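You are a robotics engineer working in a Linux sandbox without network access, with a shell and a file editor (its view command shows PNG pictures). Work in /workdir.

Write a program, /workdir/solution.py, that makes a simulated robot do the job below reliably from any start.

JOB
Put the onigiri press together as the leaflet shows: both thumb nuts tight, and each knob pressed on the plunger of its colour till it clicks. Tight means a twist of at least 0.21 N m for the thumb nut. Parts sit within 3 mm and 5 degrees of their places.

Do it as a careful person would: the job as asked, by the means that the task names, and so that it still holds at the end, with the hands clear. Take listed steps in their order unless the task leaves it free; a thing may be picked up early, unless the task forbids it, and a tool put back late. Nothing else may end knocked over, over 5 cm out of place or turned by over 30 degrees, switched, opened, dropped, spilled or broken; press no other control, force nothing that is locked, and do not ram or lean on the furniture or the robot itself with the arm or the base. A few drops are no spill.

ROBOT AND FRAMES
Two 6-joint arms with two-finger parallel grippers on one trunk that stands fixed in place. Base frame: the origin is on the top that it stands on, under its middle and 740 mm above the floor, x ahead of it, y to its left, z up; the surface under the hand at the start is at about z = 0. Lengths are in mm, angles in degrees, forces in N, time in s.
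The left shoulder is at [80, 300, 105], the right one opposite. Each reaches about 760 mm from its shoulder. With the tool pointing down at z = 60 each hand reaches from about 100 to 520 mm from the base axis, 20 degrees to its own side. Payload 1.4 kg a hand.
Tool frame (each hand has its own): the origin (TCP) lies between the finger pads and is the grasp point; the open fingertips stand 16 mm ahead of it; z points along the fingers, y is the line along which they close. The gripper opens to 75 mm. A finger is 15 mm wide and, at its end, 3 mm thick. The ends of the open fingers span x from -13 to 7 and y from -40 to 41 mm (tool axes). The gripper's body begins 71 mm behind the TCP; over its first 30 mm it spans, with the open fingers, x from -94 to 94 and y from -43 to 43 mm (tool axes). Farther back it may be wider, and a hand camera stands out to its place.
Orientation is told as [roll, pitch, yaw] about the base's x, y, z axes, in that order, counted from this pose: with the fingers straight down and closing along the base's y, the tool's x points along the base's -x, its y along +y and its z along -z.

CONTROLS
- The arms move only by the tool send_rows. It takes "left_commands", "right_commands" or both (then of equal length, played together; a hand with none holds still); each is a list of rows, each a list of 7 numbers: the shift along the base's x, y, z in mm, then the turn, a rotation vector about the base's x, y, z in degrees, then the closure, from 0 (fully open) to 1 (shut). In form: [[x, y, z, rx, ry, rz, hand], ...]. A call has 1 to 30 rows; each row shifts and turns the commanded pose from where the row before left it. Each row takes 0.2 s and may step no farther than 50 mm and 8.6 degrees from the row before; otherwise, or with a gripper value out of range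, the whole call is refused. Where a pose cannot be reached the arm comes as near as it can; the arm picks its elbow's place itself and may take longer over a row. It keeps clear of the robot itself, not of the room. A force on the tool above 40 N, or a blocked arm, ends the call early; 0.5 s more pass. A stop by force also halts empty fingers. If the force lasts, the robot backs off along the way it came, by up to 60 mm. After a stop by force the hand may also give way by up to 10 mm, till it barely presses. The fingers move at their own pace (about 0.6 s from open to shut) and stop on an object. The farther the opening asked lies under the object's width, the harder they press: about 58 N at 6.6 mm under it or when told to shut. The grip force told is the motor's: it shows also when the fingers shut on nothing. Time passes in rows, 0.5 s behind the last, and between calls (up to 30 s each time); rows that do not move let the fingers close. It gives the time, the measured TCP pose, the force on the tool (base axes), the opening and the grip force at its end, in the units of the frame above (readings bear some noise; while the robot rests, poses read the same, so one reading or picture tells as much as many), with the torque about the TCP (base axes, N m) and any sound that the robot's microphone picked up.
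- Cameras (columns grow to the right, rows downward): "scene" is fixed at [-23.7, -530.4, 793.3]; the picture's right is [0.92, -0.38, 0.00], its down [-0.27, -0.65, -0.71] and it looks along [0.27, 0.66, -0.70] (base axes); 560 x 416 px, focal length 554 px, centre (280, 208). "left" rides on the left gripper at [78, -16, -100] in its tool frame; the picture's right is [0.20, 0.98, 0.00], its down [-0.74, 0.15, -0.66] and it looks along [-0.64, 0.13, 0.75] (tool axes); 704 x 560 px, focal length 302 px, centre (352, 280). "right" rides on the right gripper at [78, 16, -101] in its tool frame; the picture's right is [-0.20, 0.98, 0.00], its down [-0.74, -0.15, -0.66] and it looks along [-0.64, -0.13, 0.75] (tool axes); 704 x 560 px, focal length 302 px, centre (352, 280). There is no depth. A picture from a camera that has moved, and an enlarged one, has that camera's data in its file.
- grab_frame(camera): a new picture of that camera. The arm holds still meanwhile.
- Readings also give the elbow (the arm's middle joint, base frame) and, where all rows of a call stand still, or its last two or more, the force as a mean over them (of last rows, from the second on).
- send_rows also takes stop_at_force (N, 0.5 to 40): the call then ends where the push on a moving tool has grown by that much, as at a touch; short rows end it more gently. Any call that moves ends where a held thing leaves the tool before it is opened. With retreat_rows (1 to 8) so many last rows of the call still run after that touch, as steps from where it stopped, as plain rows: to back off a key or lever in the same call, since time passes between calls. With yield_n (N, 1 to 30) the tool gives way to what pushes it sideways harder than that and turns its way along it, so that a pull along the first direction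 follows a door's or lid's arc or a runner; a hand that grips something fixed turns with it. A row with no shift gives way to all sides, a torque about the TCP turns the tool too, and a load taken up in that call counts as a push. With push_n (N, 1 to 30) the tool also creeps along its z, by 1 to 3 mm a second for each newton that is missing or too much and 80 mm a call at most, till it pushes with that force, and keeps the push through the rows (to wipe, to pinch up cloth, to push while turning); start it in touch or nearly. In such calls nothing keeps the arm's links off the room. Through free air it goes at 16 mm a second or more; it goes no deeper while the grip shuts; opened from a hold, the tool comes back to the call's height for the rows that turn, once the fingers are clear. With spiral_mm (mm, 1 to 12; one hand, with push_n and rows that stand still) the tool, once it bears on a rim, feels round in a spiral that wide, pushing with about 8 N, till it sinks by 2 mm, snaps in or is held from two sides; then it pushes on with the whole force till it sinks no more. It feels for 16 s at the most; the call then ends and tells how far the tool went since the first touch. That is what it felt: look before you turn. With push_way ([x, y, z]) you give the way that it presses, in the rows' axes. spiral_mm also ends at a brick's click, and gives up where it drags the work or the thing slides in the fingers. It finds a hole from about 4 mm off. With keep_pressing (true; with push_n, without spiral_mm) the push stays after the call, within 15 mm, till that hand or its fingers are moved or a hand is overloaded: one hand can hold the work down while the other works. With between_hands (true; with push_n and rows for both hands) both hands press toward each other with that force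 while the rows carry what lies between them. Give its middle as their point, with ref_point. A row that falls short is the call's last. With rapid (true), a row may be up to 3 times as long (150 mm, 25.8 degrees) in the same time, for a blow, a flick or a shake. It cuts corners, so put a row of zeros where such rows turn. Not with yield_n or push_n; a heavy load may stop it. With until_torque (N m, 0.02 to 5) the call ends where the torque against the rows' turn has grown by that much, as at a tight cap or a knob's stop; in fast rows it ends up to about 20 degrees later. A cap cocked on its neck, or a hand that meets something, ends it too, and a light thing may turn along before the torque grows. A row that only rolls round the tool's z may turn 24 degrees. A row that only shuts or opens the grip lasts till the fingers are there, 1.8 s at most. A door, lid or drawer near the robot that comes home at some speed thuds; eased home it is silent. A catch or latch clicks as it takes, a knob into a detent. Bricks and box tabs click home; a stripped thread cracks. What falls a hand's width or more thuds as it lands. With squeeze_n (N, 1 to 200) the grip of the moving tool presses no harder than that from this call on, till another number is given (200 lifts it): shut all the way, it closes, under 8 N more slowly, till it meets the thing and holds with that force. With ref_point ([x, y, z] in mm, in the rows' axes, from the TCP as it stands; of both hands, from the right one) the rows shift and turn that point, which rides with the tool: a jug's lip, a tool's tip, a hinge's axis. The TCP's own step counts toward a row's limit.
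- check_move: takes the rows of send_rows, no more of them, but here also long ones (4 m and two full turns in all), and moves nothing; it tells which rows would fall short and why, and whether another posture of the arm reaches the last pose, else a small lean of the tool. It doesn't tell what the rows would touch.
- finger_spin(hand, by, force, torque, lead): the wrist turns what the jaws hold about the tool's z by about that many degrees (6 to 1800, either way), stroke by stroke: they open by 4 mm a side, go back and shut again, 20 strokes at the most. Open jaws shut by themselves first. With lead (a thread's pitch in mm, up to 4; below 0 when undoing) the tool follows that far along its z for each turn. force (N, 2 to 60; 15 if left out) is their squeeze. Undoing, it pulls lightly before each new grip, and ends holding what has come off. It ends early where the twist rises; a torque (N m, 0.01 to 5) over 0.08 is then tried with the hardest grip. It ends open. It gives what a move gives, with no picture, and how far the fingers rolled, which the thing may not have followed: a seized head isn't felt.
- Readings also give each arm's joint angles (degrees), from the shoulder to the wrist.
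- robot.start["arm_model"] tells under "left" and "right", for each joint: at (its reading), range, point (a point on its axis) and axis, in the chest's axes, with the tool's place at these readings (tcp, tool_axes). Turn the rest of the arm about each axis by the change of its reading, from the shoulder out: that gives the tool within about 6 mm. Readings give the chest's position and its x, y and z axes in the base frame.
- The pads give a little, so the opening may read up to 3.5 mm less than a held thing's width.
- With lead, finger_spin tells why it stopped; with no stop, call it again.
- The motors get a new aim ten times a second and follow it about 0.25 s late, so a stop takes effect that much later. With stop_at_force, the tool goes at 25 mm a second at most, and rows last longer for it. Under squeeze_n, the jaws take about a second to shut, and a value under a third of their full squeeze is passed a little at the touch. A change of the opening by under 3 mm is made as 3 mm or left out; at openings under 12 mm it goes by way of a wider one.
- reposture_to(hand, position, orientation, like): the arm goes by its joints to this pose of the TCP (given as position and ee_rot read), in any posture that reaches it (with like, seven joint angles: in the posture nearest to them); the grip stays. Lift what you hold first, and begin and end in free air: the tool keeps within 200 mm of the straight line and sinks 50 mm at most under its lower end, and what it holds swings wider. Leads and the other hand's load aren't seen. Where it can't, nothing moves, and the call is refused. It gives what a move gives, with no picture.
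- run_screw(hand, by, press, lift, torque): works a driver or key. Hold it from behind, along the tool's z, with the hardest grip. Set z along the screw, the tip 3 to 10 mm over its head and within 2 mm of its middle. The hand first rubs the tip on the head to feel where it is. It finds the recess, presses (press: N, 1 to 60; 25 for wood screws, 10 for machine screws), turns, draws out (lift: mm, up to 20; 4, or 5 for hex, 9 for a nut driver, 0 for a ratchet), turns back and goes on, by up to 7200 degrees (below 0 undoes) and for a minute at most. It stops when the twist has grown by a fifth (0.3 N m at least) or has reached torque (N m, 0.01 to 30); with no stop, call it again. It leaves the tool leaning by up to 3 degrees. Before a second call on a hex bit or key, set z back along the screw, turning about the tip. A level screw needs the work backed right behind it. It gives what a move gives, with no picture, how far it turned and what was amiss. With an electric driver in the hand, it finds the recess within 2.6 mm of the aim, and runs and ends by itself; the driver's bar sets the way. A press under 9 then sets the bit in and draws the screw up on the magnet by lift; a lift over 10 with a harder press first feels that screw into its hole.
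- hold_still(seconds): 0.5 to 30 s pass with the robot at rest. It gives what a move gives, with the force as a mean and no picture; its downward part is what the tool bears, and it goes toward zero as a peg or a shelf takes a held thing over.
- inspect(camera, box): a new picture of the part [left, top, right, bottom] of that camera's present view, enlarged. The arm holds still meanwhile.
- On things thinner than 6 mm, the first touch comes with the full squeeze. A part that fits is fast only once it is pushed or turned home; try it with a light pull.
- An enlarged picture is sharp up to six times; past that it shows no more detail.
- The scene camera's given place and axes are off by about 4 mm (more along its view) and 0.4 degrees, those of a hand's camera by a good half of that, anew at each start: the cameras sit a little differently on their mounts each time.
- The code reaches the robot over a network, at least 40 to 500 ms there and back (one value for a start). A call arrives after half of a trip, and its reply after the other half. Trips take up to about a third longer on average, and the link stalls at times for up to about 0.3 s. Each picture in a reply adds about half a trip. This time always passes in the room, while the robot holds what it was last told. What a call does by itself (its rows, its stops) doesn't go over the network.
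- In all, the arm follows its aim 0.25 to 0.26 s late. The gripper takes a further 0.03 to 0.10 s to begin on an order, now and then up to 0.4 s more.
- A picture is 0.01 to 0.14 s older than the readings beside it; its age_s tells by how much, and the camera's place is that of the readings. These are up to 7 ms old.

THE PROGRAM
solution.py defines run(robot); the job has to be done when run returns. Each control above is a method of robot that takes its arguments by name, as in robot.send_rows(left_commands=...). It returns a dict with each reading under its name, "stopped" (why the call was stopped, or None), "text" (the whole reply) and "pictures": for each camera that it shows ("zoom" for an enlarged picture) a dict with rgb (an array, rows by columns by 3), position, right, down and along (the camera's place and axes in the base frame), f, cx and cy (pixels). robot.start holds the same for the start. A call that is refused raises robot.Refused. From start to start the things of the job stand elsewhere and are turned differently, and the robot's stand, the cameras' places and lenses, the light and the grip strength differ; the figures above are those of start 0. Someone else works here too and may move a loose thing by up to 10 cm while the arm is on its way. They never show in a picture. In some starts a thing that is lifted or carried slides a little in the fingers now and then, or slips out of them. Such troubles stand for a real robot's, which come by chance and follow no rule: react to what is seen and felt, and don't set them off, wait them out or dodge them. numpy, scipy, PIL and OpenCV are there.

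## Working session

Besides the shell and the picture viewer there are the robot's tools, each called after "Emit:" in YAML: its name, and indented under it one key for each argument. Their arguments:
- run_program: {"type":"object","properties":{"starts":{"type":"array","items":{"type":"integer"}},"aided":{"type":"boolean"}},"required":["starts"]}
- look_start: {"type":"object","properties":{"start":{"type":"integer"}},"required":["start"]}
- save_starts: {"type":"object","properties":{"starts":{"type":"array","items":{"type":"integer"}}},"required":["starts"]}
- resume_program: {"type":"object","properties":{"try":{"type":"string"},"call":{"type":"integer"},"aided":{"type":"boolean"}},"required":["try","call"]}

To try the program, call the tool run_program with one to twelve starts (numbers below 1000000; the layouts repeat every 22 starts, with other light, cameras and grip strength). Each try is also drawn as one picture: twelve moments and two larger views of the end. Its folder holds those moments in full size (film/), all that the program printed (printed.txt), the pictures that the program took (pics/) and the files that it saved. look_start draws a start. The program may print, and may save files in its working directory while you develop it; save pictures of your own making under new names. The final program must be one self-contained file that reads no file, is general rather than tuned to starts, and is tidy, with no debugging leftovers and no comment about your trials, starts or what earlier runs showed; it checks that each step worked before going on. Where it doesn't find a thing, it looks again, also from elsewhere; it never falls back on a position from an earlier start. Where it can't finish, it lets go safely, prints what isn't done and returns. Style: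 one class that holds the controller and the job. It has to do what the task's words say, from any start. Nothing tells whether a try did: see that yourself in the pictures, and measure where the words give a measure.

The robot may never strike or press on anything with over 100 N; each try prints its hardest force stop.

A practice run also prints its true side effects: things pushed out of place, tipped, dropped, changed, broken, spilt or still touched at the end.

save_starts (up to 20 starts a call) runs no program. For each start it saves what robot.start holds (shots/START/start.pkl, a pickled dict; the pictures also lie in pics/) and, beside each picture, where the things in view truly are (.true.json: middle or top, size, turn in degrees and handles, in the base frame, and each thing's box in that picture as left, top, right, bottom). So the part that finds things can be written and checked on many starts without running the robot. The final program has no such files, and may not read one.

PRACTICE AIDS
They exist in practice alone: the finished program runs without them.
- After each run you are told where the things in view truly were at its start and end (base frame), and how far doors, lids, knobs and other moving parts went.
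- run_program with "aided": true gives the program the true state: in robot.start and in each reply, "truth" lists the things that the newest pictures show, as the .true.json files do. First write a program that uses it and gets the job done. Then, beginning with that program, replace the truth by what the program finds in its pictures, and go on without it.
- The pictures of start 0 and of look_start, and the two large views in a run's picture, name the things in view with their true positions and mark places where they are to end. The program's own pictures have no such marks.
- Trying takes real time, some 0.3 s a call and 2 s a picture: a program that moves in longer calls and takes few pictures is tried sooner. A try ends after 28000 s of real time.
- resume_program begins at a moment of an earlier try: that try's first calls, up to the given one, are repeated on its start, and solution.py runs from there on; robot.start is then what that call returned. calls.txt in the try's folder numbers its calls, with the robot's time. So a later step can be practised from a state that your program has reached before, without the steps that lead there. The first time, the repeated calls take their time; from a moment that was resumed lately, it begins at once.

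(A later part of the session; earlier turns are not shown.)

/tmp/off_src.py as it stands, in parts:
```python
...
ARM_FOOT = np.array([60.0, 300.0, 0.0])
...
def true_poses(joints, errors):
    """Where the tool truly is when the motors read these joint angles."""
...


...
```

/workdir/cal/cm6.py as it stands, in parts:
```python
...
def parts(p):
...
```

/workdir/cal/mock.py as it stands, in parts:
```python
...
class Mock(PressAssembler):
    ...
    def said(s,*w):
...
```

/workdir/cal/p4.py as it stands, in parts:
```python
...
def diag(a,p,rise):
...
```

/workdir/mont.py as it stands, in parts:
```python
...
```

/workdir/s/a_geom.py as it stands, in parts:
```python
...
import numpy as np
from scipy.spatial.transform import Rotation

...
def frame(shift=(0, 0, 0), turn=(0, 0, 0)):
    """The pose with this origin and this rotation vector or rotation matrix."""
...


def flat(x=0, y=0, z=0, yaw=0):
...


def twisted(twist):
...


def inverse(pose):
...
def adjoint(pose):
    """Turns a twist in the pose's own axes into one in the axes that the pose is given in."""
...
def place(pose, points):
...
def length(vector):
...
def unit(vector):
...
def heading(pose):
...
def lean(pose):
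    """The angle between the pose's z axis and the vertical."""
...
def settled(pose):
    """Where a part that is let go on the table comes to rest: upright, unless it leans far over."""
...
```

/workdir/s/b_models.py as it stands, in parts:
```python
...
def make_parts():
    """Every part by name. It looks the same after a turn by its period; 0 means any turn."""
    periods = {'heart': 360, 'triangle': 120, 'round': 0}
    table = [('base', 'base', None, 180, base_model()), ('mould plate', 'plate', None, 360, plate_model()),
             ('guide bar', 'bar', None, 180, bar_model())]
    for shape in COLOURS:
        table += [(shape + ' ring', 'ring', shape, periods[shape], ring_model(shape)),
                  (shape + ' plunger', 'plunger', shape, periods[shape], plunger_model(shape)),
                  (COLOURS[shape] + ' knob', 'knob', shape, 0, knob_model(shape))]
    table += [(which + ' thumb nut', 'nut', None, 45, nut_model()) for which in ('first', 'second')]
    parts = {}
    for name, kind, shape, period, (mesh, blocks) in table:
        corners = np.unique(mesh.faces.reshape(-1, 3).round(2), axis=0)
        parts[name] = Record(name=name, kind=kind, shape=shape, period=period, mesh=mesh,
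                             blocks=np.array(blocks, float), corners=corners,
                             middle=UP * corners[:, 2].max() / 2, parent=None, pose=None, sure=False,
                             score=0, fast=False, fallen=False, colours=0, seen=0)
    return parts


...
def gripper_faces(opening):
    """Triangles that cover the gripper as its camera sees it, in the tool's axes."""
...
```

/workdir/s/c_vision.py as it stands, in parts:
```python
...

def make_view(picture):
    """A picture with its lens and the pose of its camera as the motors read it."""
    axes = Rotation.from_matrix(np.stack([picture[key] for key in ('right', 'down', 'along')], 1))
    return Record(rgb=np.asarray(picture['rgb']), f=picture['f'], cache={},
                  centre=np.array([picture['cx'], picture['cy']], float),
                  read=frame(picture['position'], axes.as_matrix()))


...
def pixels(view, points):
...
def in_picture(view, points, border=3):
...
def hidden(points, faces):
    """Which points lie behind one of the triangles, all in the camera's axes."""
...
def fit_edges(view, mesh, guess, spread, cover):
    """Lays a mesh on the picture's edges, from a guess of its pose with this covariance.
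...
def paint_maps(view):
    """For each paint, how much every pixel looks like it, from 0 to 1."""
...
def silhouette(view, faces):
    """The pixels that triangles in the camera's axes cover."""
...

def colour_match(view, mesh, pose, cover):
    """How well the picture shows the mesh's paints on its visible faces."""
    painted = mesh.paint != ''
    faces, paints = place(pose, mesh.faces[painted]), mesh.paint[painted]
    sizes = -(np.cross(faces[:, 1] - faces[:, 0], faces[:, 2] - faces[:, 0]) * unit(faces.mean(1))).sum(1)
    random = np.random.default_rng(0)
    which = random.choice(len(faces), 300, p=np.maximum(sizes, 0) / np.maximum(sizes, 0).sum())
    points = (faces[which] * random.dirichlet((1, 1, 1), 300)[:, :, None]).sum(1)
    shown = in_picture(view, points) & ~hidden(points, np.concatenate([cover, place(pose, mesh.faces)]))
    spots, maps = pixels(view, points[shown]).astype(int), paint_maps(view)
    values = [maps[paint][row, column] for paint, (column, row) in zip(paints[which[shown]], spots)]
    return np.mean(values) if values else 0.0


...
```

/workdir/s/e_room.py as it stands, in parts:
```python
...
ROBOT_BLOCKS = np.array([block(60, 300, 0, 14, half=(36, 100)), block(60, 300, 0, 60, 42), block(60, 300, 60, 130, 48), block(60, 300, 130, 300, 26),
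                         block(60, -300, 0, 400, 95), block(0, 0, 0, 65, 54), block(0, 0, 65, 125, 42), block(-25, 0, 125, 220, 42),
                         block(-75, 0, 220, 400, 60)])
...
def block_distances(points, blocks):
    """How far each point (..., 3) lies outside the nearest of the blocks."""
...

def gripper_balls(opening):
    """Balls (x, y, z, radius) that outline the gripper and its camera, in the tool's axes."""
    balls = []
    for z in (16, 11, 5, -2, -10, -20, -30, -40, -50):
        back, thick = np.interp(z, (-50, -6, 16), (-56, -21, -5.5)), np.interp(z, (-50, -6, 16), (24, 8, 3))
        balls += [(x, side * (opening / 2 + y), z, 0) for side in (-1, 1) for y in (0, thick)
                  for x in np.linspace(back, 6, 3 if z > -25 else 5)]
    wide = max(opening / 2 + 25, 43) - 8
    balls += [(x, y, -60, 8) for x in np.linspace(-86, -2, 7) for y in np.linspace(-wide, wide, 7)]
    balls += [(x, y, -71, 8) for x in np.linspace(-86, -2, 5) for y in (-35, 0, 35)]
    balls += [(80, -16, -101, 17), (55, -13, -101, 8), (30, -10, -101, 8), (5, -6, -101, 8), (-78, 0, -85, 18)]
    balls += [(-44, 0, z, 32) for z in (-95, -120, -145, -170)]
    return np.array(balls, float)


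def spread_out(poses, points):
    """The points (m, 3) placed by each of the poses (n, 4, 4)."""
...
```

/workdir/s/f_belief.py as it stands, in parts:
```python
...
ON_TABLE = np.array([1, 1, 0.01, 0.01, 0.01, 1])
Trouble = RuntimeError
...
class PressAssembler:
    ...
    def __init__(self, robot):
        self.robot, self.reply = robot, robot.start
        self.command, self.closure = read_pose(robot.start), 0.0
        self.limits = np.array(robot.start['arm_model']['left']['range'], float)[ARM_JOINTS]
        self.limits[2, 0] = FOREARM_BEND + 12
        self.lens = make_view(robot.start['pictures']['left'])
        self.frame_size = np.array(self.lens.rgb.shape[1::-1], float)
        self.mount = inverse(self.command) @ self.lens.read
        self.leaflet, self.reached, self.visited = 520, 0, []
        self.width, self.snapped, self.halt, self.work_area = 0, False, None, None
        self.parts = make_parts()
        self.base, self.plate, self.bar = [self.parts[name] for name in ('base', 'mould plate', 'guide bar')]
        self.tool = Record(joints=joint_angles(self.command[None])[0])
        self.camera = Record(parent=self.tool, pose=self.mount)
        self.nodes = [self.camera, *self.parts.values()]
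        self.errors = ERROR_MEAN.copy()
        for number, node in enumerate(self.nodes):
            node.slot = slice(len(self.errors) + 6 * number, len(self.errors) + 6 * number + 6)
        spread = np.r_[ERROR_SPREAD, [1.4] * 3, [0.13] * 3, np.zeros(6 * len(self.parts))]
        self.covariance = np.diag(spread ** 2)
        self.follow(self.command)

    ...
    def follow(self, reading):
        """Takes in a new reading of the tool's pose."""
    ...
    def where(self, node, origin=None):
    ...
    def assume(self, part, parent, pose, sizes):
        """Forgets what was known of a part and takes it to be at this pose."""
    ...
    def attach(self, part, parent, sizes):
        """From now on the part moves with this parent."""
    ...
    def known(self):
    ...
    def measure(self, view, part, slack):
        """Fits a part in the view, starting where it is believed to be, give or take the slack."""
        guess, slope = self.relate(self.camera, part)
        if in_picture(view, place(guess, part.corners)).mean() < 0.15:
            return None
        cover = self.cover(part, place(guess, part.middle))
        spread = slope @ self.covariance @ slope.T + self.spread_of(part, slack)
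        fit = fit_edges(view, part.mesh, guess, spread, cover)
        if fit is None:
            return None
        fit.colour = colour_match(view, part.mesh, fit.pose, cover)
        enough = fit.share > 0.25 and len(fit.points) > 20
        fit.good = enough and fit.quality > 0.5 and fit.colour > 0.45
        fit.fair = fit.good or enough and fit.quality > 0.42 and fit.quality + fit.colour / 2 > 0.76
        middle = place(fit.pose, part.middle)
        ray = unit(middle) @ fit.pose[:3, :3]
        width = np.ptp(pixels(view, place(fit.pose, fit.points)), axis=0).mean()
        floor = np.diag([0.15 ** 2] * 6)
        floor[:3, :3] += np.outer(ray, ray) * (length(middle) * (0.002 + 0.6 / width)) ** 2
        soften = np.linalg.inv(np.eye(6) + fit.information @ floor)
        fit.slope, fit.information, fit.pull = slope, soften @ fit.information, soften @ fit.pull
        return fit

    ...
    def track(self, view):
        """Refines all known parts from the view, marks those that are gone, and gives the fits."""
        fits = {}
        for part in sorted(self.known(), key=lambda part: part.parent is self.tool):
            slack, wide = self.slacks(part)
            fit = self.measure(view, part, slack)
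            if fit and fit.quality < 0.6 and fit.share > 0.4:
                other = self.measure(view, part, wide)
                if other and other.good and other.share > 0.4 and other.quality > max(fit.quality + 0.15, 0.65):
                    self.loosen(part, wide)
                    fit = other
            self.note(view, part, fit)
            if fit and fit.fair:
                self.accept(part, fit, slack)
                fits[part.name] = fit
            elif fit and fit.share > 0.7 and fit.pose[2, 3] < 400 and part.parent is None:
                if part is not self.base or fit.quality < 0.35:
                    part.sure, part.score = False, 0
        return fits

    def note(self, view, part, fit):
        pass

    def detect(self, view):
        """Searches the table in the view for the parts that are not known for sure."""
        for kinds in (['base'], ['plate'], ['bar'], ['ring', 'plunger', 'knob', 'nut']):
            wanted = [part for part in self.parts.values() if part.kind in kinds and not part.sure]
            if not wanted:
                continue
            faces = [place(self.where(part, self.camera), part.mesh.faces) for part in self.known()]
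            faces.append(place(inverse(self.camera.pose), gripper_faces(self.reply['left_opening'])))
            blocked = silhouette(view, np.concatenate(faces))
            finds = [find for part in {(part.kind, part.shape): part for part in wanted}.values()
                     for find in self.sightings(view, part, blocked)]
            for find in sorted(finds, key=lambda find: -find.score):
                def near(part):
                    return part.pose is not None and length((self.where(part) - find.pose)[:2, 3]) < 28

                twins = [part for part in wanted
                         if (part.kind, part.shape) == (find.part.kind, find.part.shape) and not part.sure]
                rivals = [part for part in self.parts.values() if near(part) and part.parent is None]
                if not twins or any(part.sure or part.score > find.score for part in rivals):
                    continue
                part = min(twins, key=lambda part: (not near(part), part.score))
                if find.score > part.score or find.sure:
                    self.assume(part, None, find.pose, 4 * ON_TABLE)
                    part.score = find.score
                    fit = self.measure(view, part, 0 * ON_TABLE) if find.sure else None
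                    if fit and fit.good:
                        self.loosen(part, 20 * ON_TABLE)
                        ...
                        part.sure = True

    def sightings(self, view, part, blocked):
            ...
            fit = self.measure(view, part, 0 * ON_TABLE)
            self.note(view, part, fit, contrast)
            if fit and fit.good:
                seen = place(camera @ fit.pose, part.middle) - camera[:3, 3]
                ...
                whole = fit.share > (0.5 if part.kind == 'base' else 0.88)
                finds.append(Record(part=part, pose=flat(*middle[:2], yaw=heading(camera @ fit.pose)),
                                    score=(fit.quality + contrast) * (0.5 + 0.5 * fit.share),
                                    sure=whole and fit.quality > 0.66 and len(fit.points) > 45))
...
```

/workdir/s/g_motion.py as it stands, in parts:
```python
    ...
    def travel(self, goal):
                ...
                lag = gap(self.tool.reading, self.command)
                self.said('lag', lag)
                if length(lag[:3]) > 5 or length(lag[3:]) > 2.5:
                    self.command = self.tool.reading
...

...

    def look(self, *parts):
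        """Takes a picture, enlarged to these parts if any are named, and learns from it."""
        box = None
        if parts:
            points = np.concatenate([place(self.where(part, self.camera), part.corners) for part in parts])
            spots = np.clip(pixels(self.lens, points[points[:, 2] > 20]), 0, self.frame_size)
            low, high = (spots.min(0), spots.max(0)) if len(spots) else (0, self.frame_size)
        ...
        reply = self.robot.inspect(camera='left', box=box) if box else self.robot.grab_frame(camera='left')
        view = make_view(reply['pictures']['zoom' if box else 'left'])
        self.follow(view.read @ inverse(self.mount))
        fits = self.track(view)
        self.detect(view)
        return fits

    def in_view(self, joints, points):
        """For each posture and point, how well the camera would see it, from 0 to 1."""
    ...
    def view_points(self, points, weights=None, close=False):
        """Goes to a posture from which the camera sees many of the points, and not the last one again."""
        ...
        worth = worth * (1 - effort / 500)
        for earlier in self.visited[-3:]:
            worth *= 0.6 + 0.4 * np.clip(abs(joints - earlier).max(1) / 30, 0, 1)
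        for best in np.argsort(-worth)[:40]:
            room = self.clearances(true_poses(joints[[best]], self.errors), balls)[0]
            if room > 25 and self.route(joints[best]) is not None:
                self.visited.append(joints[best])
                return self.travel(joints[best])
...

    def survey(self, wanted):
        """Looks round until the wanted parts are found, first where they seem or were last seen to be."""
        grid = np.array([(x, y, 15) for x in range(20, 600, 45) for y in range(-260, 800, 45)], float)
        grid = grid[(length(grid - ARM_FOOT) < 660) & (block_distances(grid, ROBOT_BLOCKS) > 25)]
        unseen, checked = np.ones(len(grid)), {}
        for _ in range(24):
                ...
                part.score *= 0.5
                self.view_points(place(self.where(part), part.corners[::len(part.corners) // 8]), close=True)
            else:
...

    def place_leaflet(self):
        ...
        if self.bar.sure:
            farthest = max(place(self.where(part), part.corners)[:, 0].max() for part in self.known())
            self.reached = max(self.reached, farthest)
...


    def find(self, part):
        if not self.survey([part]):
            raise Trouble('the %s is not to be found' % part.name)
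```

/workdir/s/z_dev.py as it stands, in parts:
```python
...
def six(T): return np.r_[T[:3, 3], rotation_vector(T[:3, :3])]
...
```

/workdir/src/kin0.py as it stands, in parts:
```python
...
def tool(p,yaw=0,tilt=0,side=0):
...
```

```bash
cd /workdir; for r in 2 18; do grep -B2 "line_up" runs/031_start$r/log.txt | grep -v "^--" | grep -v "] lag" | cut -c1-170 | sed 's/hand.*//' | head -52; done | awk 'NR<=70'
```

```text
[31 t55]   look x1.0 0.2s guibar q0.87 v0.4 s6; hearin q0.85 v0.8; tririn q0.74 v0.8; triplu q0.97 v0.6; moupla q0.88 v0.6
[34 t57]   look x1.3 0.1s guibar q0.87 v0.4; moupla q0.86 v0.6
[34 t57] line_up mould plate 13 [-0.1  -0.06 -0.31 -0.11 -0.12 -0.14] 
[51 t84]   look x1.0 0.2s moupla q0.92 v0.6; guibar q0.84 v0.6; yelkno q0.81 v1.0; grekno q0.64 v1.0; hearin q0.93 v0.8
[55 t87]   look x1.4 0.1s moupla q0.88 v0.6; guibar q0.83 v0.6; hearin q0.91 v0.8
[55 t87] line_up heart ring 9.5 [-0.26 -0.25 -0.43 -0.07  0.17  0.05] 
[77 t109]   look x1.0 0.2s moupla q0.85 v0.5; guibar q0.92 v0.4; hearin q0.73 v0.3; triplu q0.96 v0.8; secthunut q0.68 v0.7; tririn q0.73 v0.8
[83 t114]   look x1.3 0.2s moupla q0.85 v0.5 s6; triplu q0.99 v0.4; tririn q0.68 v0.8
[83 t114] line_up triangle ring 9.5 [-0.82  0.13  0.23 -0.11  0.32 -0.19] 
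[87 t117]   look x1.3 0.2s moupla q0.85 v0.5; triplu q0.99 v0.4; tririn q0.64 v0.8
[87 t117] line_up triangle ring 9.5 [ 0.02  0.13 -0.31  0.17 -0.03 -0.08] 
[103 t147]   look x1.0 0.2s bas q0.69 v0.3; guibar q0.91 v0.6; tririn q0.90 v0.3; triplu q0.94 v0.4 c0.5; rouplu q0.82 v0.4; grekno q0.87 v1.0; rourin q0.72 v0.8
[109 t152]   look x2.0 0.2s grekno q0.69 v1.0; rourin q0.55 v0.8
[109 t152] line_up round ring 9.5 [-0.18 -0.98 -1.17 -0.2  -0.14  0.07] 
[111 t154]   look x2.0 0.2s grekno q0.69 v1.0; rourin q0.51 v0.8
[111 t154] line_up round ring 9.5 [-0.39 -0.18  0.01 -0.2  -0.16  0.06] 
[130 t179]   look x1.0 0.3s bas q0.59 v0.6; moupla q0.89 v0.5; guibar q0.88 v0.9; hearin q0.87 v0.6; pinkno q0.85 v1.0; tririn q0.82 v0.9; yelkno q0.85 v1.0; rourin q0.87
[133 t182]   look x1.9 0.2s guibar q0.88 v0.5; hearin q0.89 v0.6; pinkno q0.81 v1.0; tririn q0.84 v0.9; firthunut q0.76 v1.0; secthunut q0.69 v1.0; heaplu q0.87 v0.7
[133 t182] line_up heart plunger 32.6 [ 0.67  0.17  0.68  0.27 -0.14 -0.07] 
[153 t206]   look x1.0 0.2s bas q0.82 v0.4; moupla q0.93 v0.4; guibar q0.89 v0.6; hearin q0.75 v0.8; heaplu q0.65 v0.8; tririn q0.77 v0.7; rourin q0.93 v0.4; triplu q0.69
[156 t209]   look x2.2 0.2s bas q0.88 v0.4; moupla q0.69 v0.3; guibar q0.85 v0.4 c0.6; tririn q0.82 v0.7; rourin q0.89 v0.4; triplu q0.73 v0.8
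[156 t209] line_up triangle plunger 32.6 [-0.43  0.5   0.15  0.09  0.08 -0.01] 
[175 t232]   look x1.0 0.2s bas q0.77 v0.5; moupla q0.86 v0.3; guibar q0.90 v0.5; hearin q0.81 v0.5; heaplu q0.79 v0.4; tririn q0.70 v0.7; triplu q0.71 v0.6; rourin q0.88
[181 t237]   look x2.1 0.2s bas q0.60 v0.4; guibar q0.88 v0.4; tririn q0.86 v0.4; triplu q0.72 v0.6; rourin q0.79 v0.6; rouplu q0.84 v0.7
[181 t237] line_up round plunger 32.6 [ 0.08  0.59 -0.17  0.1  -0.31  0.16] 
[200 t261]   look x1.0 0.2s bas~ q0.48 v0.3; tririn q0.80 v0.4; guibar q0.94 v0.3 s18
[205 t265]   look x1.3 0.2s bas q0.89 v0.3; tririn q0.89 v0.3; guibar q0.91 v0.3 c0.6
[205 t265] line_up guide bar 40 [ 0.16  0.72  0.11  0.1   0.22 -0.01] 
[226 t294]   look x1.0 0.2s bas q0.69 v0.5; moupla q0.88 v0.3; guibar q0.87 v0.7; hearin q0.92 v0.4; heaplu q0.69 v0.3; pinkno q0.85 v1.0; tririn q0.90 v0.5; triplu q0.76
[230 t297]   look x3.3 0.1s heaplu q0.69 v0.3; firthunut q0.84 v0.6
[230 t297] line_up first thumb nut 7.2 [ 0.17 -0.12 -0.08  0.15 -0.24 -0.08] 
[334 t462]   look x1.0 0.1s bas q0.76 v0.3; guibar q0.91 v0.3; rourin q0.87 v0.4; rouplu q0.55 v0.3; secthunut q0.76 v0.6
[338 t464]   look x3.3 0.1s secthunut q0.80 v0.6
[338 t464] line_up second thumb nut 7.2 [ 0.16  0.12 -0.18  0.08 -0.27  0.05] 
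[453 t643]   look x1.0 0.3s bas q0.59 v0.5; moupla q0.91 v0.3; guibar q0.83 v0.8; hearin q0.86 v0.4; tririn q0.87 v0.5; triplu q0.78 v0.4; yelkno q0.81 v0.6; rourin q0.95
[456 t645]   look x2.4 0.3s guibar q0.80 v0.4 c0.6; hearin q0.92 v0.4; tririn q0.70 v0.5; triplu q0.75 v0.4; firthunut q0.87 v1.0; pinkno q0.63 v0.8
[456 t645] line_up pink knob 17.0 [ 0.1  -0.42 -0.22 -0.16  0.53  0.24] 
[485 t678]   look x1.0 0.3s bas q0.69 v0.4; moupla q0.91 v0.3; guibar q0.82 v0.7; hearin q0.73 v0.4; heaplu q0.51 v0.3; pinkno q0.79 v1.0; tririn q0.80 v0.5; triplu q0.74
[491 t683]   look x2.4 0.3s guibar q0.84 v0.5 c0.6; hearin q0.66 v0.3; pinkno q0.68 v0.6; tririn q0.72 v0.5; triplu q0.75 v0.3; rourin q0.84 v0.5; rouplu q0.69 v0.3; yelk
[491 t683] line_up yellow knob 17.0 [ 0.42 -0.51 -0.73 -0.18  0.03  0.08] 
[545 t743]   look x1.0 0.3s bas q0.78 v0.3; guibar q0.81 v0.6; pinkno q0.75 v0.7; tririn q0.61 v0.5; yelkno q0.73 v1.0; rourin q0.78 v0.4; secthunut q0.89 v0.8; grekno q0
[551 t748]   look x2.4 0.3s guibar q0.75 v0.5; yelkno q0.61 v0.7; rourin q0.76 v0.5; secthunut q0.89 v0.7; grekno q0.58 v0.8
[551 t748] line_up green knob 17.0 [ 0.04  0.36 -0.91  0.2   0.25 -0.24] 
[32 t52]   look x1.0 0.2s hearin q0.83 v1.0; pinkno q0.90 v0.7; moupla q0.91 v0.6
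[38 t56]   look x1.3 0.2s hearin q0.81 v0.8; moupla q0.86 v0.6
[38 t56] line_up mould plate 13 [ 0.14 -0.97 -0.33 -0.02  0.03  0.09] 
[41 t58]   look x1.3 0.1s hearin q0.80 v0.8; moupla q0.86 v0.6
[41 t58] line_up mould plate 13 [-0.09 -0.09  0.48  0.1   0.1   0.1 ] 
[65 t82]   look x1.0 0.1s bas q0.71 v0.5; moupla q0.87 v0.5; pinkno q0.87 v1.0; yelkno q0.94 v1.0; firthunut q0.63 v0.4; hearin q0.61 v0.9
[69 t85]   look x1.5 0.2s bas! q0.25 v0.4; moupla q0.78 v0.5 s11; yelkno q0.90 v1.0; hearin q0.58 v0.9
[69 t85] line_up heart ring 9.5 [ 0.53  0.14  0.39 -0.1  -0.04  0.23] 
[85 t107]   look x1.0 0.2s bas q0.68 v0.3; moupla q0.65 v0.5; guibar q0.87 v0.8; hearin q0.80 v0.9; heaplu q0.86 v0.9; triplu~ q0.65 v0.4 c0.4; tririn q0.66 v0.8
[87 t109]   look x1.4 0.2s bas q0.56 v0.3; moupla q0.67 v0.4; guibar q0.86 v0.5; hearin q0.79 v0.9; triplu q0.68 v0.3 c0.5; tririn q0.66 v0.8
[87 t109] line_up triangle ring 9.5 [ 0.43 -0.1   0.99 -0.45  0.26 -0.23] 
[103 t134]   look x1.0 0.2s bas q0.69 v0.3; guibar q0.88 v0.5; triplu q0.96 v0.9; rourin q0.67 v0.8
[106 t136]   look x1.9 0.2s rourin q0.61 v0.8
[106 t136] line_up round ring 9.5 [ 0.22  0.18  0.11 -0.07 -0.16  0.13] 
[126 t160]   look x1.0 0.2s bas q0.64 v0.7; moupla q0.86 v0.5; guibar q0.83 v0.4; hearin q0.75 v0.6; pinkno q0.85 v1.0; tririn q0.81 v0.9; triplu q0.73 v0.9 c0.5; rourin 
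[129 t162]   look x2.2 0.2s bas q0.62 v0.3; moupla q0.84 v0.3; guibar q0.88 v0.3; hearin q0.81 v0.6; pinkno q0.84 v0.3; tririn q0.81 v0.9; rourin q0.81 v0.5; heaplu q0.84
[129 t162] line_up heart plunger 32.6 [-0.07 -0.19  0.14 -0.08 -0.26  0.13] 
[151 t186]   look x1.0 0.2s bas q0.68 v0.7; moupla q0.80 v0.4; guibar q0.90 v0.4; hearin q0.93 v0.7; heaplu q0.79 v0.6; tririn q0.83 v0.6; yelkno q0.83 v0.5 c0.6; rourin 
[153 t187]   look x2.2 0.2s bas q0.54 v0.3; moupla q0.74 v0.3; hearin q0.88 v0.7; heaplu q0.66 v0.6; tririn q0.82 v0.6; rourin q0.72 v0.6; firthunut q0.71 v1.0; triplu q0
[153 t187] line_up triangle plunger 32.6 [-0.26  0.   -0.03  0.11  0.11  0.02] 
[168 t207]   look x1.0 0.3s bas q0.59 v0.7; moupla q0.88 v0.4; guibar q0.84 v0.5; hearin q0.91 v0.8; heaplu q0.74 v0.5; pinkno q0.84 v1.0; tririn q0.90 v0.8; triplu q0.81
[174 t212]   look x2.1 0.2s moupla q0.85 v0.3; guibar q0.85 v0.4; tririn q0.85 v0.7; triplu q0.80 v0.6; rourin q0.75 v0.6; rouplu q0.82 v0.8
[174 t212] line_up round plunger 32.6 [-1.3   0.18  0.39 -0.29 -0.1   0.01] 
[178 t214]   look x2.0 0.2s moupla q0.86 v0.3; guibar q0.85 v0.4; tririn q0.78 v0.8; triplu q0.80 v0.6; rourin q0.78 v0.6; rouplu q0.82 v0.8
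[178 t214] line_up round plunger 32.6 [-0.32  0.97  0.62  0.16  0.07  0.42] 
[184 t219]   look x2.1 0.2s moupla q0.86 v0.3; guibar q0.85 v0.4; tririn q0.82 v0.7; triplu q0.81 v0.6; rourin q0.77 v0.6; rouplu q0.80 v0.8
[184 t219] line_up round plunger 32.6 [-0.66  0.34 -0.31 -0.11  0.19  0.08] 
```

```bash
cd /workdir && python3 mont.py v/a.jpg 6 0.4 $(for k in 0 1 2 3 4 5 6 7 8 9 10 11 12 13 14 15 16 17 18 19 20 21 22 23; do ls shots/$k/pics/000_left.png; done) && echo ok
```

```text
ok
```

View /workdir/v/a.jpg

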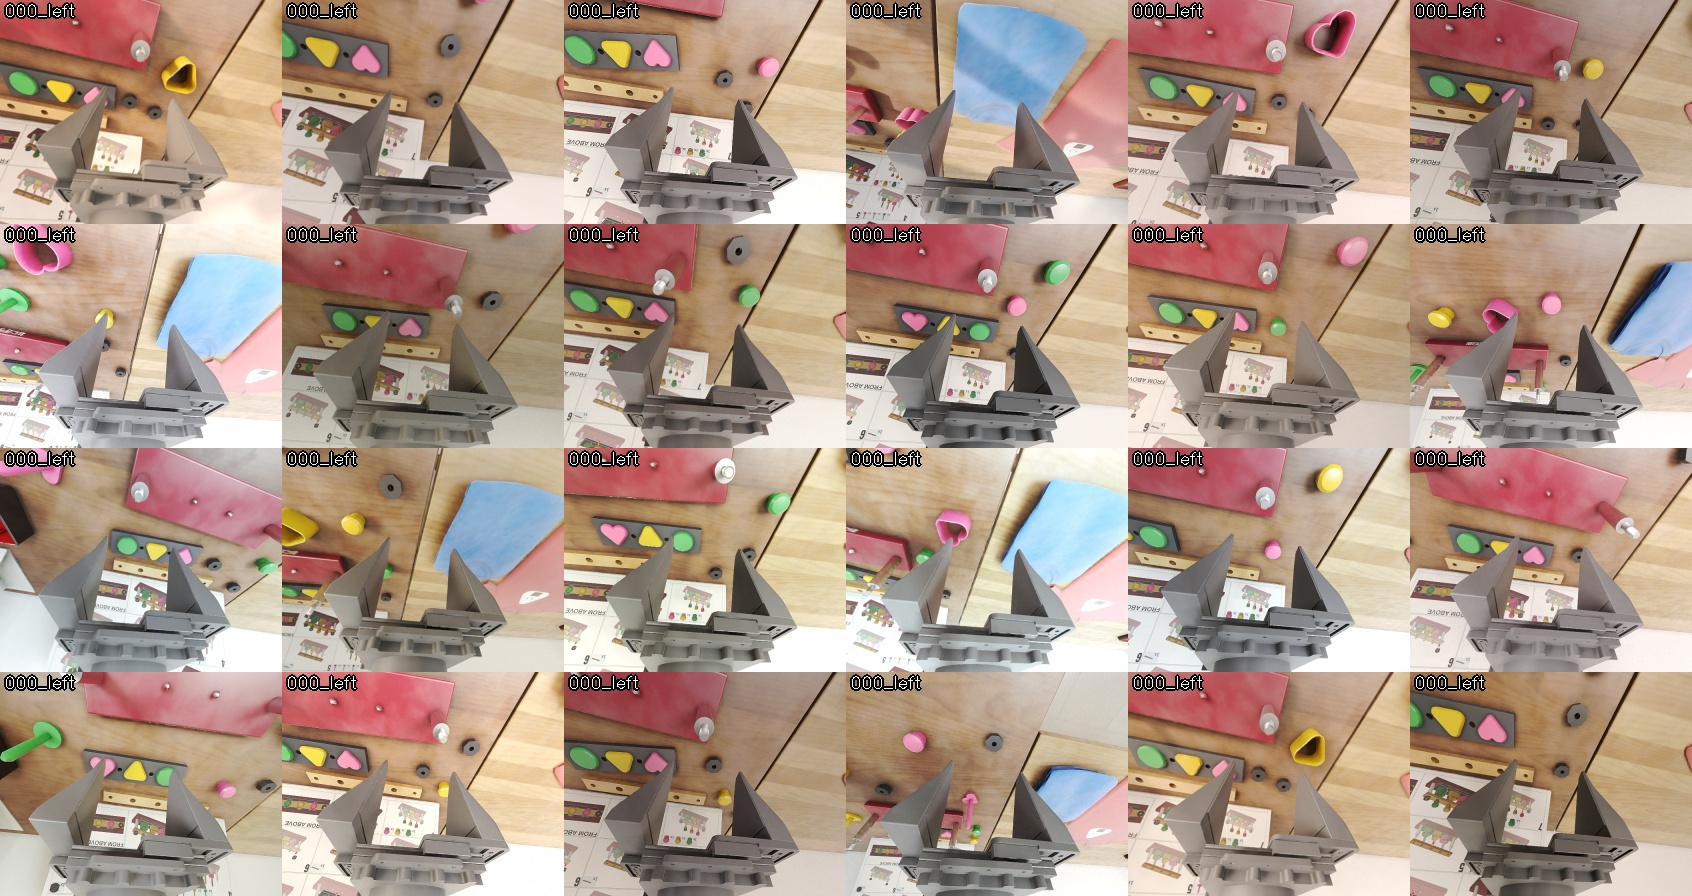

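```bash
cd /workdir && python3 - <<'E'
def sub(path, old, new, count=1):
    t=open(path).read(); assert t.count(old)>=1,(path,old[:60]); open(path,'w').write(t.replace(old,new) if count==0 else t.replace(old,new,count))
# ---- models
sub('s/b_models.py',"fallen=False, colours=0, seen=0)","fallen=False, seen=0)")
# ---- vision
sub('s/c_vision.py','''def colour_match(view, mesh, pose, cover):
    """How well the picture shows the mesh's paints on its visible faces."""
''','''def paint_samples(view, mesh, pose, cover):
    """Pixels (row, column) spread over the mesh's visible faces, and the paint that each should show."""
''')
sub('s/c_vision.py','''    spots, maps = pixels(view, points[shown]).astype(int), paint_maps(view)
    values = [maps[paint][row, column] for paint, (column, row) in zip(paints[which[shown]], spots)]
    return np.mean(values) if values else 0.0
''','''    return [((row, column), paint) for (column, row), paint
            in zip(pixels(view, points[shown]).astype(int), paints[which[shown]])]
''')
open('s/c_vision.py','a').write('''def colour_bins(rgb):
    """The cell of a histogram over two hues and brightness that each colour falls in."""
    red, green, blue = np.log(np.moveaxis(np.float32(rgb), -1, 0) + 8)
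    cells = (red - green) * 16 + 20, (blue - green) * 12 + 28, (red + green + blue - 6) * 1.1
    return np.ravel_multi_index(np.int32(cells), COLOUR_CELLS, mode='clip')


def colour_chances(counts):
    smooth = gaussian_filter(np.reshape(counts, COLOUR_CELLS).astype(float), 0.8).ravel()
    return smooth / max(smooth.sum(), 1)


def surface_points(part, count=220):
    """Points spread over a part, with their normals and paints, and which are seen from which side."""
    faces, random = part.mesh.faces, np.random.default_rng(0)
    normals = np.cross(faces[:, 1] - faces[:, 0], faces[:, 2] - faces[:, 0])
    areas = np.cumsum(length(normals))
    which = np.searchsorted(areas, (np.arange(count) + 0.5) / count * areas[-1])
    points = (faces[which] * random.dirichlet((1, 1, 1), count)[:, :, None]).sum(1)
    sides = unit(random.normal(size=(300, 3)))
    shown = [~hidden(points - eye, faces - eye) | ((eye - points) * normals[which]).sum(1).__lt__(0)
             for eye in part.middle + 300 * sides]
    return Record(points=points - part.middle, normals=unit(normals[which]), sides=sides,
                  paints=np.unique(part.mesh.paint, return_inverse=True)[1][which], shown=np.array(shown))


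def colour_scores(views, surface, poses):
    """How well the views' colours bear out each of these poses of a part's middle."""
    total = 0
    for view in views:
        seen = inverse(view.pose) @ poses
        side = -unit(np.einsum('ni,nij->nj', seen[:, :3, 3], seen[:, :3, :3]))
        weights = np.maximum(side @ surface.normals.T, 0) * surface.shown[(side @ surface.sides.T).argmax(1)]
        size = np.array(view.evidence.shape[:0:-1])
        spots = np.int32(np.clip(pixels(view, spread_out(seen, surface.points)), 0, size - 1))
        total += (weights * view.evidence[surface.paints, spots[..., 1], spots[..., 0]]).mean(1)
    return 5 * total / len(views)


def likely_poses(views, part, spot, count=8):
    """Different poses near the spot that explain the views' colours, climbed to from random ones."""
    random, surface = np.random.default_rng(1), surface_points(part)
    size = length(surface.points).max()

    def nudged(poses, shift, turn):
        poses = poses.copy()
        turns = Rotation.from_rotvec(random.normal(0, turn, (len(poses), 3)), degrees=True)
        poses[:, :3, :3] = turns.as_matrix() @ poses[:, :3, :3]
        poses[:, :3, 3] += random.normal(0, shift, (len(poses), 3))
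        poses[:, 2, 3] -= np.minimum(spread_out(poses, surface.points)[..., 2].min(1), 0)
        return poses

    rests = [frame(turn=(turn, 0, 0)) for turn in (0, 0, 0, 90, 180)]
    level = np.array([flat(*spot, yaw) @ rest @ flat(yaw=spin) for rest in rests
                      for yaw, spin in random.uniform(0, 360, (800, 2))])
    poses = np.concatenate([nudged(level, 0.35 * size + 4, turn) for turn in (3, 35)])
    scores = np.concatenate([colour_scores(views, surface, some) for some in np.split(poses, 8)])
    best = np.argsort(-scores)[:400]
    poses, scores = poses[best], scores[best]
    for scale in np.geomspace(1, 0.12, 70):
        others = nudged(poses, scale * (3 + size / 12), scale * 600 / (size + 20))
        other_scores = colour_scores(views, surface, others)
        better = other_scores > scores
        poses[better], scores[better] = others[better], other_scores[better]
    found, shapes = [], []
    for i in np.argsort(-scores)[:200]:
        shape = place(poses[i], part.corners - part.middle)
        if len(found) < count and all(other.query(shape)[0].mean() > 3.5 for other in shapes):
            found.append(poses[i] @ frame(-part.middle))
            shapes.append(KDTree(shape))
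    return found


def fit_views(views, part, pose):
    """Lays a part on the edges in several views. Gives its pose and the share of edges that were found."""
    axes = adjoint(frame(part.middle))
    turn = min(250 / length(part.corners - part.middle).max(), 8)
    for doubt in (1, 0.5, 0.2):
        spread = axes @ np.diag(np.square(doubt * np.repeat([3, turn], 3))) @ axes.T
        fits = [fit_edges(view, part.mesh, inverse(view.pose) @ pose, spread, view.cover) for view in views]
        fits = [fit for fit in fits if fit and fit.share > 0.15]
        if len(fits) < 2:
            return pose, 0
        information, pull = np.linalg.inv(spread), 0
        for fit in fits:
            soften = np.linalg.inv(np.eye(6) + fit.information * 0.7 ** 2)
            information, pull = information + soften @ fit.information, pull + soften @ fit.pull
        pose = pose @ twisted(np.linalg.solve(information, pull))
    return pose, np.average([fit.quality for fit in fits], weights=[fit.share for fit in fits])


''')
sub('s/c_vision.py',"| ((eye - points) * normals[which]).sum(1).__lt__(0)","| (((eye - points) * normals[which]).sum(1) < 0)")
sub('s/c_vision.py',"def make_view(","COLOUR_CELLS = 56, 44, 12\n\n\ndef make_view(")
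sub('s/a_geom.py',"from scipy.spatial.transform","from scipy.ndimage import gaussian_filter\nfrom scipy.spatial import KDTree\nfrom scipy.spatial.transform")
# ---- belief
sub('s/f_belief.py',"        fit.colour = colour_match(view, part.mesh, fit.pose, cover)\n",
"""        fit.samples, maps = paint_samples(view, part.mesh, fit.pose, cover), paint_maps(view)
        fit.colour = sum(maps[paint][spot] for spot, paint in fit.samples) / max(len(fit.samples), 1)
""")
sub('s/f_belief.py',"""                fits[part.name] = fit
""","""                self.note_colours(view, fit)
                fits[part.name], part.seen = fit, self.pictures
""")
sub('s/f_belief.py',"""    def note(self, view, part, fit):
        pass

""",'''    def note_colours(self, view, fit):
        """Remembers how the paints look in this light."""
        if fit.good and fit.share > 0.6 and fit.quality > 0.66:
            spots, paints = zip(*fit.samples)
            for cell, paint in zip(colour_bins([view.rgb[spot] for spot in spots]), paints):
                self.colours[paint][cell] += 1

''')
sub('s/f_belief.py',"            self.note(view, part, fit)\n","            self.note(view, part, fit)  # DEV\n")
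sub('s/f_belief.py',"            self.note(view, part, fit, contrast)\n","            self.note(view, part, fit, contrast)  # DEV\n")
sub('s/f_belief.py',"if part.kind in kinds and not part.sure]","if part.kind in kinds and not part.sure\n                      and not part.fallen]")
sub('s/f_belief.py',"""        self.parts = make_parts()
""","""        self.parts, self.pictures, self.view = make_parts(), 0, None
        self.colours = defaultdict(lambda: np.zeros(np.prod(COLOUR_CELLS)))
""".replace("defaultdict(lambda: np.zeros(np.prod(COLOUR_CELLS)))","{paint: np.zeros(np.prod(COLOUR_CELLS)) for part in self.parts.values()\n                        for paint in np.unique(part.mesh.paint)}"))
sub('s/f_belief.py',"""                finds.append(Record(part=part, pose=flat(*middle[:2], yaw=heading(camera @ fit.pose)),
""","""                yaw = heading(camera @ fit.pose)
                if part is self.base:
                    yaw = yaw % 180 - 180
                finds.append(Record(part=part, pose=flat(*middle[:2], yaw=yaw),
""")
# ---- motion
sub('s/g_motion.py','''    def look(self, *parts):
        """Takes a picture, enlarged to these parts if any are named, and learns from it."""
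        box = None
        if parts:
            points = np.concatenate([place(self.where(part, self.camera), part.corners) for part in parts])
''','''    def look(self, *parts, points=()):
        """Takes a picture, enlarged to these parts or points if any are given, and learns from it."""
        box, points = None, np.vstack([np.reshape(points, (-1, 3)), *map(self.outline_of, parts)])
        if len(points):
            points = place(inverse(self.where(self.camera)), points)
''')
sub('s/g_motion.py','''        view = make_view(reply['pictures']['zoom' if box else 'left'])
        self.follow(view.read @ inverse(self.mount))
        fits = self.track(view)
        self.detect(view)
        return fits
''','''        self.view, self.pictures = make_view(reply['pictures']['zoom' if box else 'left']), self.pictures + 1
        self.follow(self.view.read @ inverse(self.mount))
        fits = self.track(self.view)
        self.detect(self.view)
        return fits

    def outline_of(self, part):
        return place(self.where(part), part.corners)

    def face(self, part):
        """Goes to a new posture from which the camera has a close view of the part."""
        self.view_points(self.outline_of(part)[::len(part.corners) // 8], close=True)
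''')
sub('s/g_motion.py','''        for earlier in self.visited[-3:]:
            worth *= 0.6 + 0.4 * np.clip(abs(joints - earlier).max(1) / 30, 0, 1)
''','''        eyes = (true_poses(joints, self.errors) @ self.camera.pose)[:, :3, 3]
        for earlier in self.visited[-3:]:
            worth *= 1 - (0.65 if close else 0.3) * np.clip(1 - length(eyes - earlier) / 130, 0, 1)
''')
sub('s/g_motion.py',"self.visited.append(joints[best])","self.visited.append(eyes[best])")
sub('s/g_motion.py','''        grid = np.array([(x, y, 15) for x in range(20, 600, 45) for y in range(-260, 800, 45)], float)
        grid = grid[(length(grid - ARM_FOOT) < 660) & (block_distances(grid, ROBOT_BLOCKS) > 25)]
        unseen,''','''        grid = table_grid()
        unseen,''')
sub('s/g_motion.py',"self.view_points(place(self.where(part), part.corners[::len(part.corners) // 8]), close=True)","self.face(part)")
sub('s/g_motion.py',"farthest = max(place(self.where(part), part.corners)[:, 0].max() for part in self.known())","farthest = max(self.outline_of(part)[:, 0].max() for part in self.known() if part.parent is None)")
t=open('s/g_motion.py').read(); open('s/g_motion.py','w').write(t[:t.index("\n    def find(self, part):")])
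sub('s/g_motion.py',"                self.said('lag', lag)\n","")
sub('s/e_room.py',"def gripper_balls(",'''def table_grid():
    """Points all over the table within the arm's reach."""
    grid = np.array([(x, y, 15) for x in range(20, 600, 45) for y in range(-260, 800, 45)], float)
    return grid[(length(grid - ARM_FOOT) < 660) & (block_distances(grid, ROBOT_BLOCKS) > 25)]


def gripper_balls(''')
open('s/h_fallen.py','w').write('''    def find(self, part):
        """Makes sure where the part is: standing on the table or else lying anyhow."""
        if not part.sure and (part.fallen or not self.survey([part])) and not self.find_fallen(part):
            raise Trouble('the %s is not to be found' % part.name)

    def snapshot(self, part, points=()):
        """A view with its true pose, and how much each pixel speaks for or against each of the part's paints."""
        self.look(points=points)
        view, gripper = self.view, place(inverse(self.camera.pose), gripper_faces(self.reply['left_opening']))
        view.pose = self.where(self.camera)
        faces = np.concatenate([place(self.where(other, self.camera), other.mesh.faces) for other in self.known()])
        paints = np.concatenate([other.mesh.paint for other in self.known()])
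        view.cover, covered = np.concatenate([gripper, faces]), silhouette(view, faces) > 0
        cells, view.evidence = colour_bins(cv2.GaussianBlur(view.rgb, (0, 0), 0.8)), []
        usual = colour_chances(np.bincount(cells.ravel(), minlength=np.prod(COLOUR_CELLS)))
        for paint in np.unique(part.mesh.paint):
            own = colour_chances(self.colours[paint])
            evidence = np.float32((own - 2 * usual - 1e-4) / (own + 2 * usual + 1e-4))[cells]
            evidence[covered] = np.maximum(evidence[covered], 0)
            alike = silhouette(view, np.concatenate([gripper, faces[paints == paint]]))
            evidence[cv2.dilate(alike, np.ones((7, 7))) > 0] = 0
            view.evidence.append(np.pad(cv2.GaussianBlur(evidence, (0, 0), 1.5)[1:-1, 1:-1], 1))
        view.evidence, view.cache = np.array(view.evidence), {}
        return view

    def likeliest_spot(self, part, views, grid, weights):
        """The point near the grid's points that shows the part's colours best in all the views, and how well."""
        near = list(product(range(-18, 19, 9), range(-18, 19, 9), range(-9, 100, 9)))
        spots, total = (grid[:, None] + near).reshape(-1, 3), 0
        for view in views:
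            seen = place(inverse(view.pose), spots)
            blurred = cv2.GaussianBlur(view.evidence.max(0), (0, 0), view.f / 60)
            column, row = np.int32(np.clip(pixels(view, seen), 0, np.array(blurred.shape[::-1]) - 1)).T
            total += blurred[row, column] * in_picture(view, seen)
        worth = total * np.repeat(weights, len(near)) - spots[:, 2] / 1000
        worth[spots[:, 0] > self.leaflet + 60] = -1
        return spots[worth.argmax()], total[worth.argmax()]

    def find_fallen(self, part):
        """Looks round for the part's colours, first where it was lost, and examines where they show."""
        grid, views = table_grid(), []
        lost_at = self.where(self.base if part.pose is None else part)[:3, 3]
        likely, unseen = 1 / (1 + (length(grid - lost_at) / 120) ** 2), np.ones(len(grid))
        part.fallen, part.pose, part.parent = True, None, None
        for _ in range(16):
            self.view_points(grid, unseen * likely ** 2)
            views.append(self.snapshot(part))
            unseen *= 1 - 0.7 * self.in_view(self.tool.joints[None], grid)[0][0] ** 2
            spot, support = self.likeliest_spot(part, views[-6:], grid, likely ** 0.25)
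            self.said('spot', part.name, spot, support)
            if support > 0.5:
                if self.examine(part, spot, views[-6:]):
                    return True
                likely[length((grid - spot)[:, :2]) < 50] *= 0.01
        return False

    def examine(self, part, spot, views):
        """Works out from three sides how the part lies near the spot. Tells if it is there."""
        size, close = length(part.corners - part.middle).max(), []
        box = np.array(list(product((-1, 1), (-1, 1), (-0.3, 0.3))))
        for _ in range(3):
            self.view_points(spot + 0.6 * size * box, close=True)
            close.append(self.snapshot(part, spot + (1.2 * size + 25) * box))
            around = np.array([(*spot[:2] + step, 15) for step in product((-45, 0, 45), repeat=2)])
            spot, _ = self.likeliest_spot(part, views + close, around, np.ones(len(around)))
        self.dump(part, spot, views, close)  # DEV
        pose, quality = self.best_pose(part, spot, close)
        self.said('examined', part.name, six(pose), lean(pose), quality)
        if quality < 0.55:
            return False
        if part.kind == 'bar' and lean(pose) > 90:
            pose = pose @ frame(2 * part.middle, (180, 0, 0))
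        part.fallen = lean(pose) > 6 or pose[2, 3] > 4
        self.assume(part, None, pose if part.fallen else settled(pose), 3 * (np.ones(6) if part.fallen else ON_TABLE))
        part.sure = True
        self.look(part)
        self.face(part)
        self.look(part)
        if part.sure and self.near_place(part):
            self.attach(part, self.base, 0 * ON_TABLE)
        return part.sure

    def best_pose(self, part, spot, views):
        """The pose near the spot, either way up, that fits the views' colours and edges best."""
        guesses = likely_poses(views, part, spot)
        if part.kind in ('ring', 'nut', 'knob'):
            guesses += [pose @ frame(2 * part.middle, (0, 180, 0)) for pose in guesses]
        fits = [fit_views(views, part, pose) for pose in guesses]
        middles = np.array([pose for pose, _ in fits]) @ frame(part.middle)
        colours = colour_scores(views, surface_points(part), middles)
        worth = [quality + colour / 3 + 0.02 * (lean(pose) < 6) for (pose, quality), colour in zip(fits, colours)]
        pose, quality = fits[np.argmax(worth)]
        return pose, quality * (colours[np.argmax(worth)] > 0.1)

''')
E
```

```text
(no output)
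```

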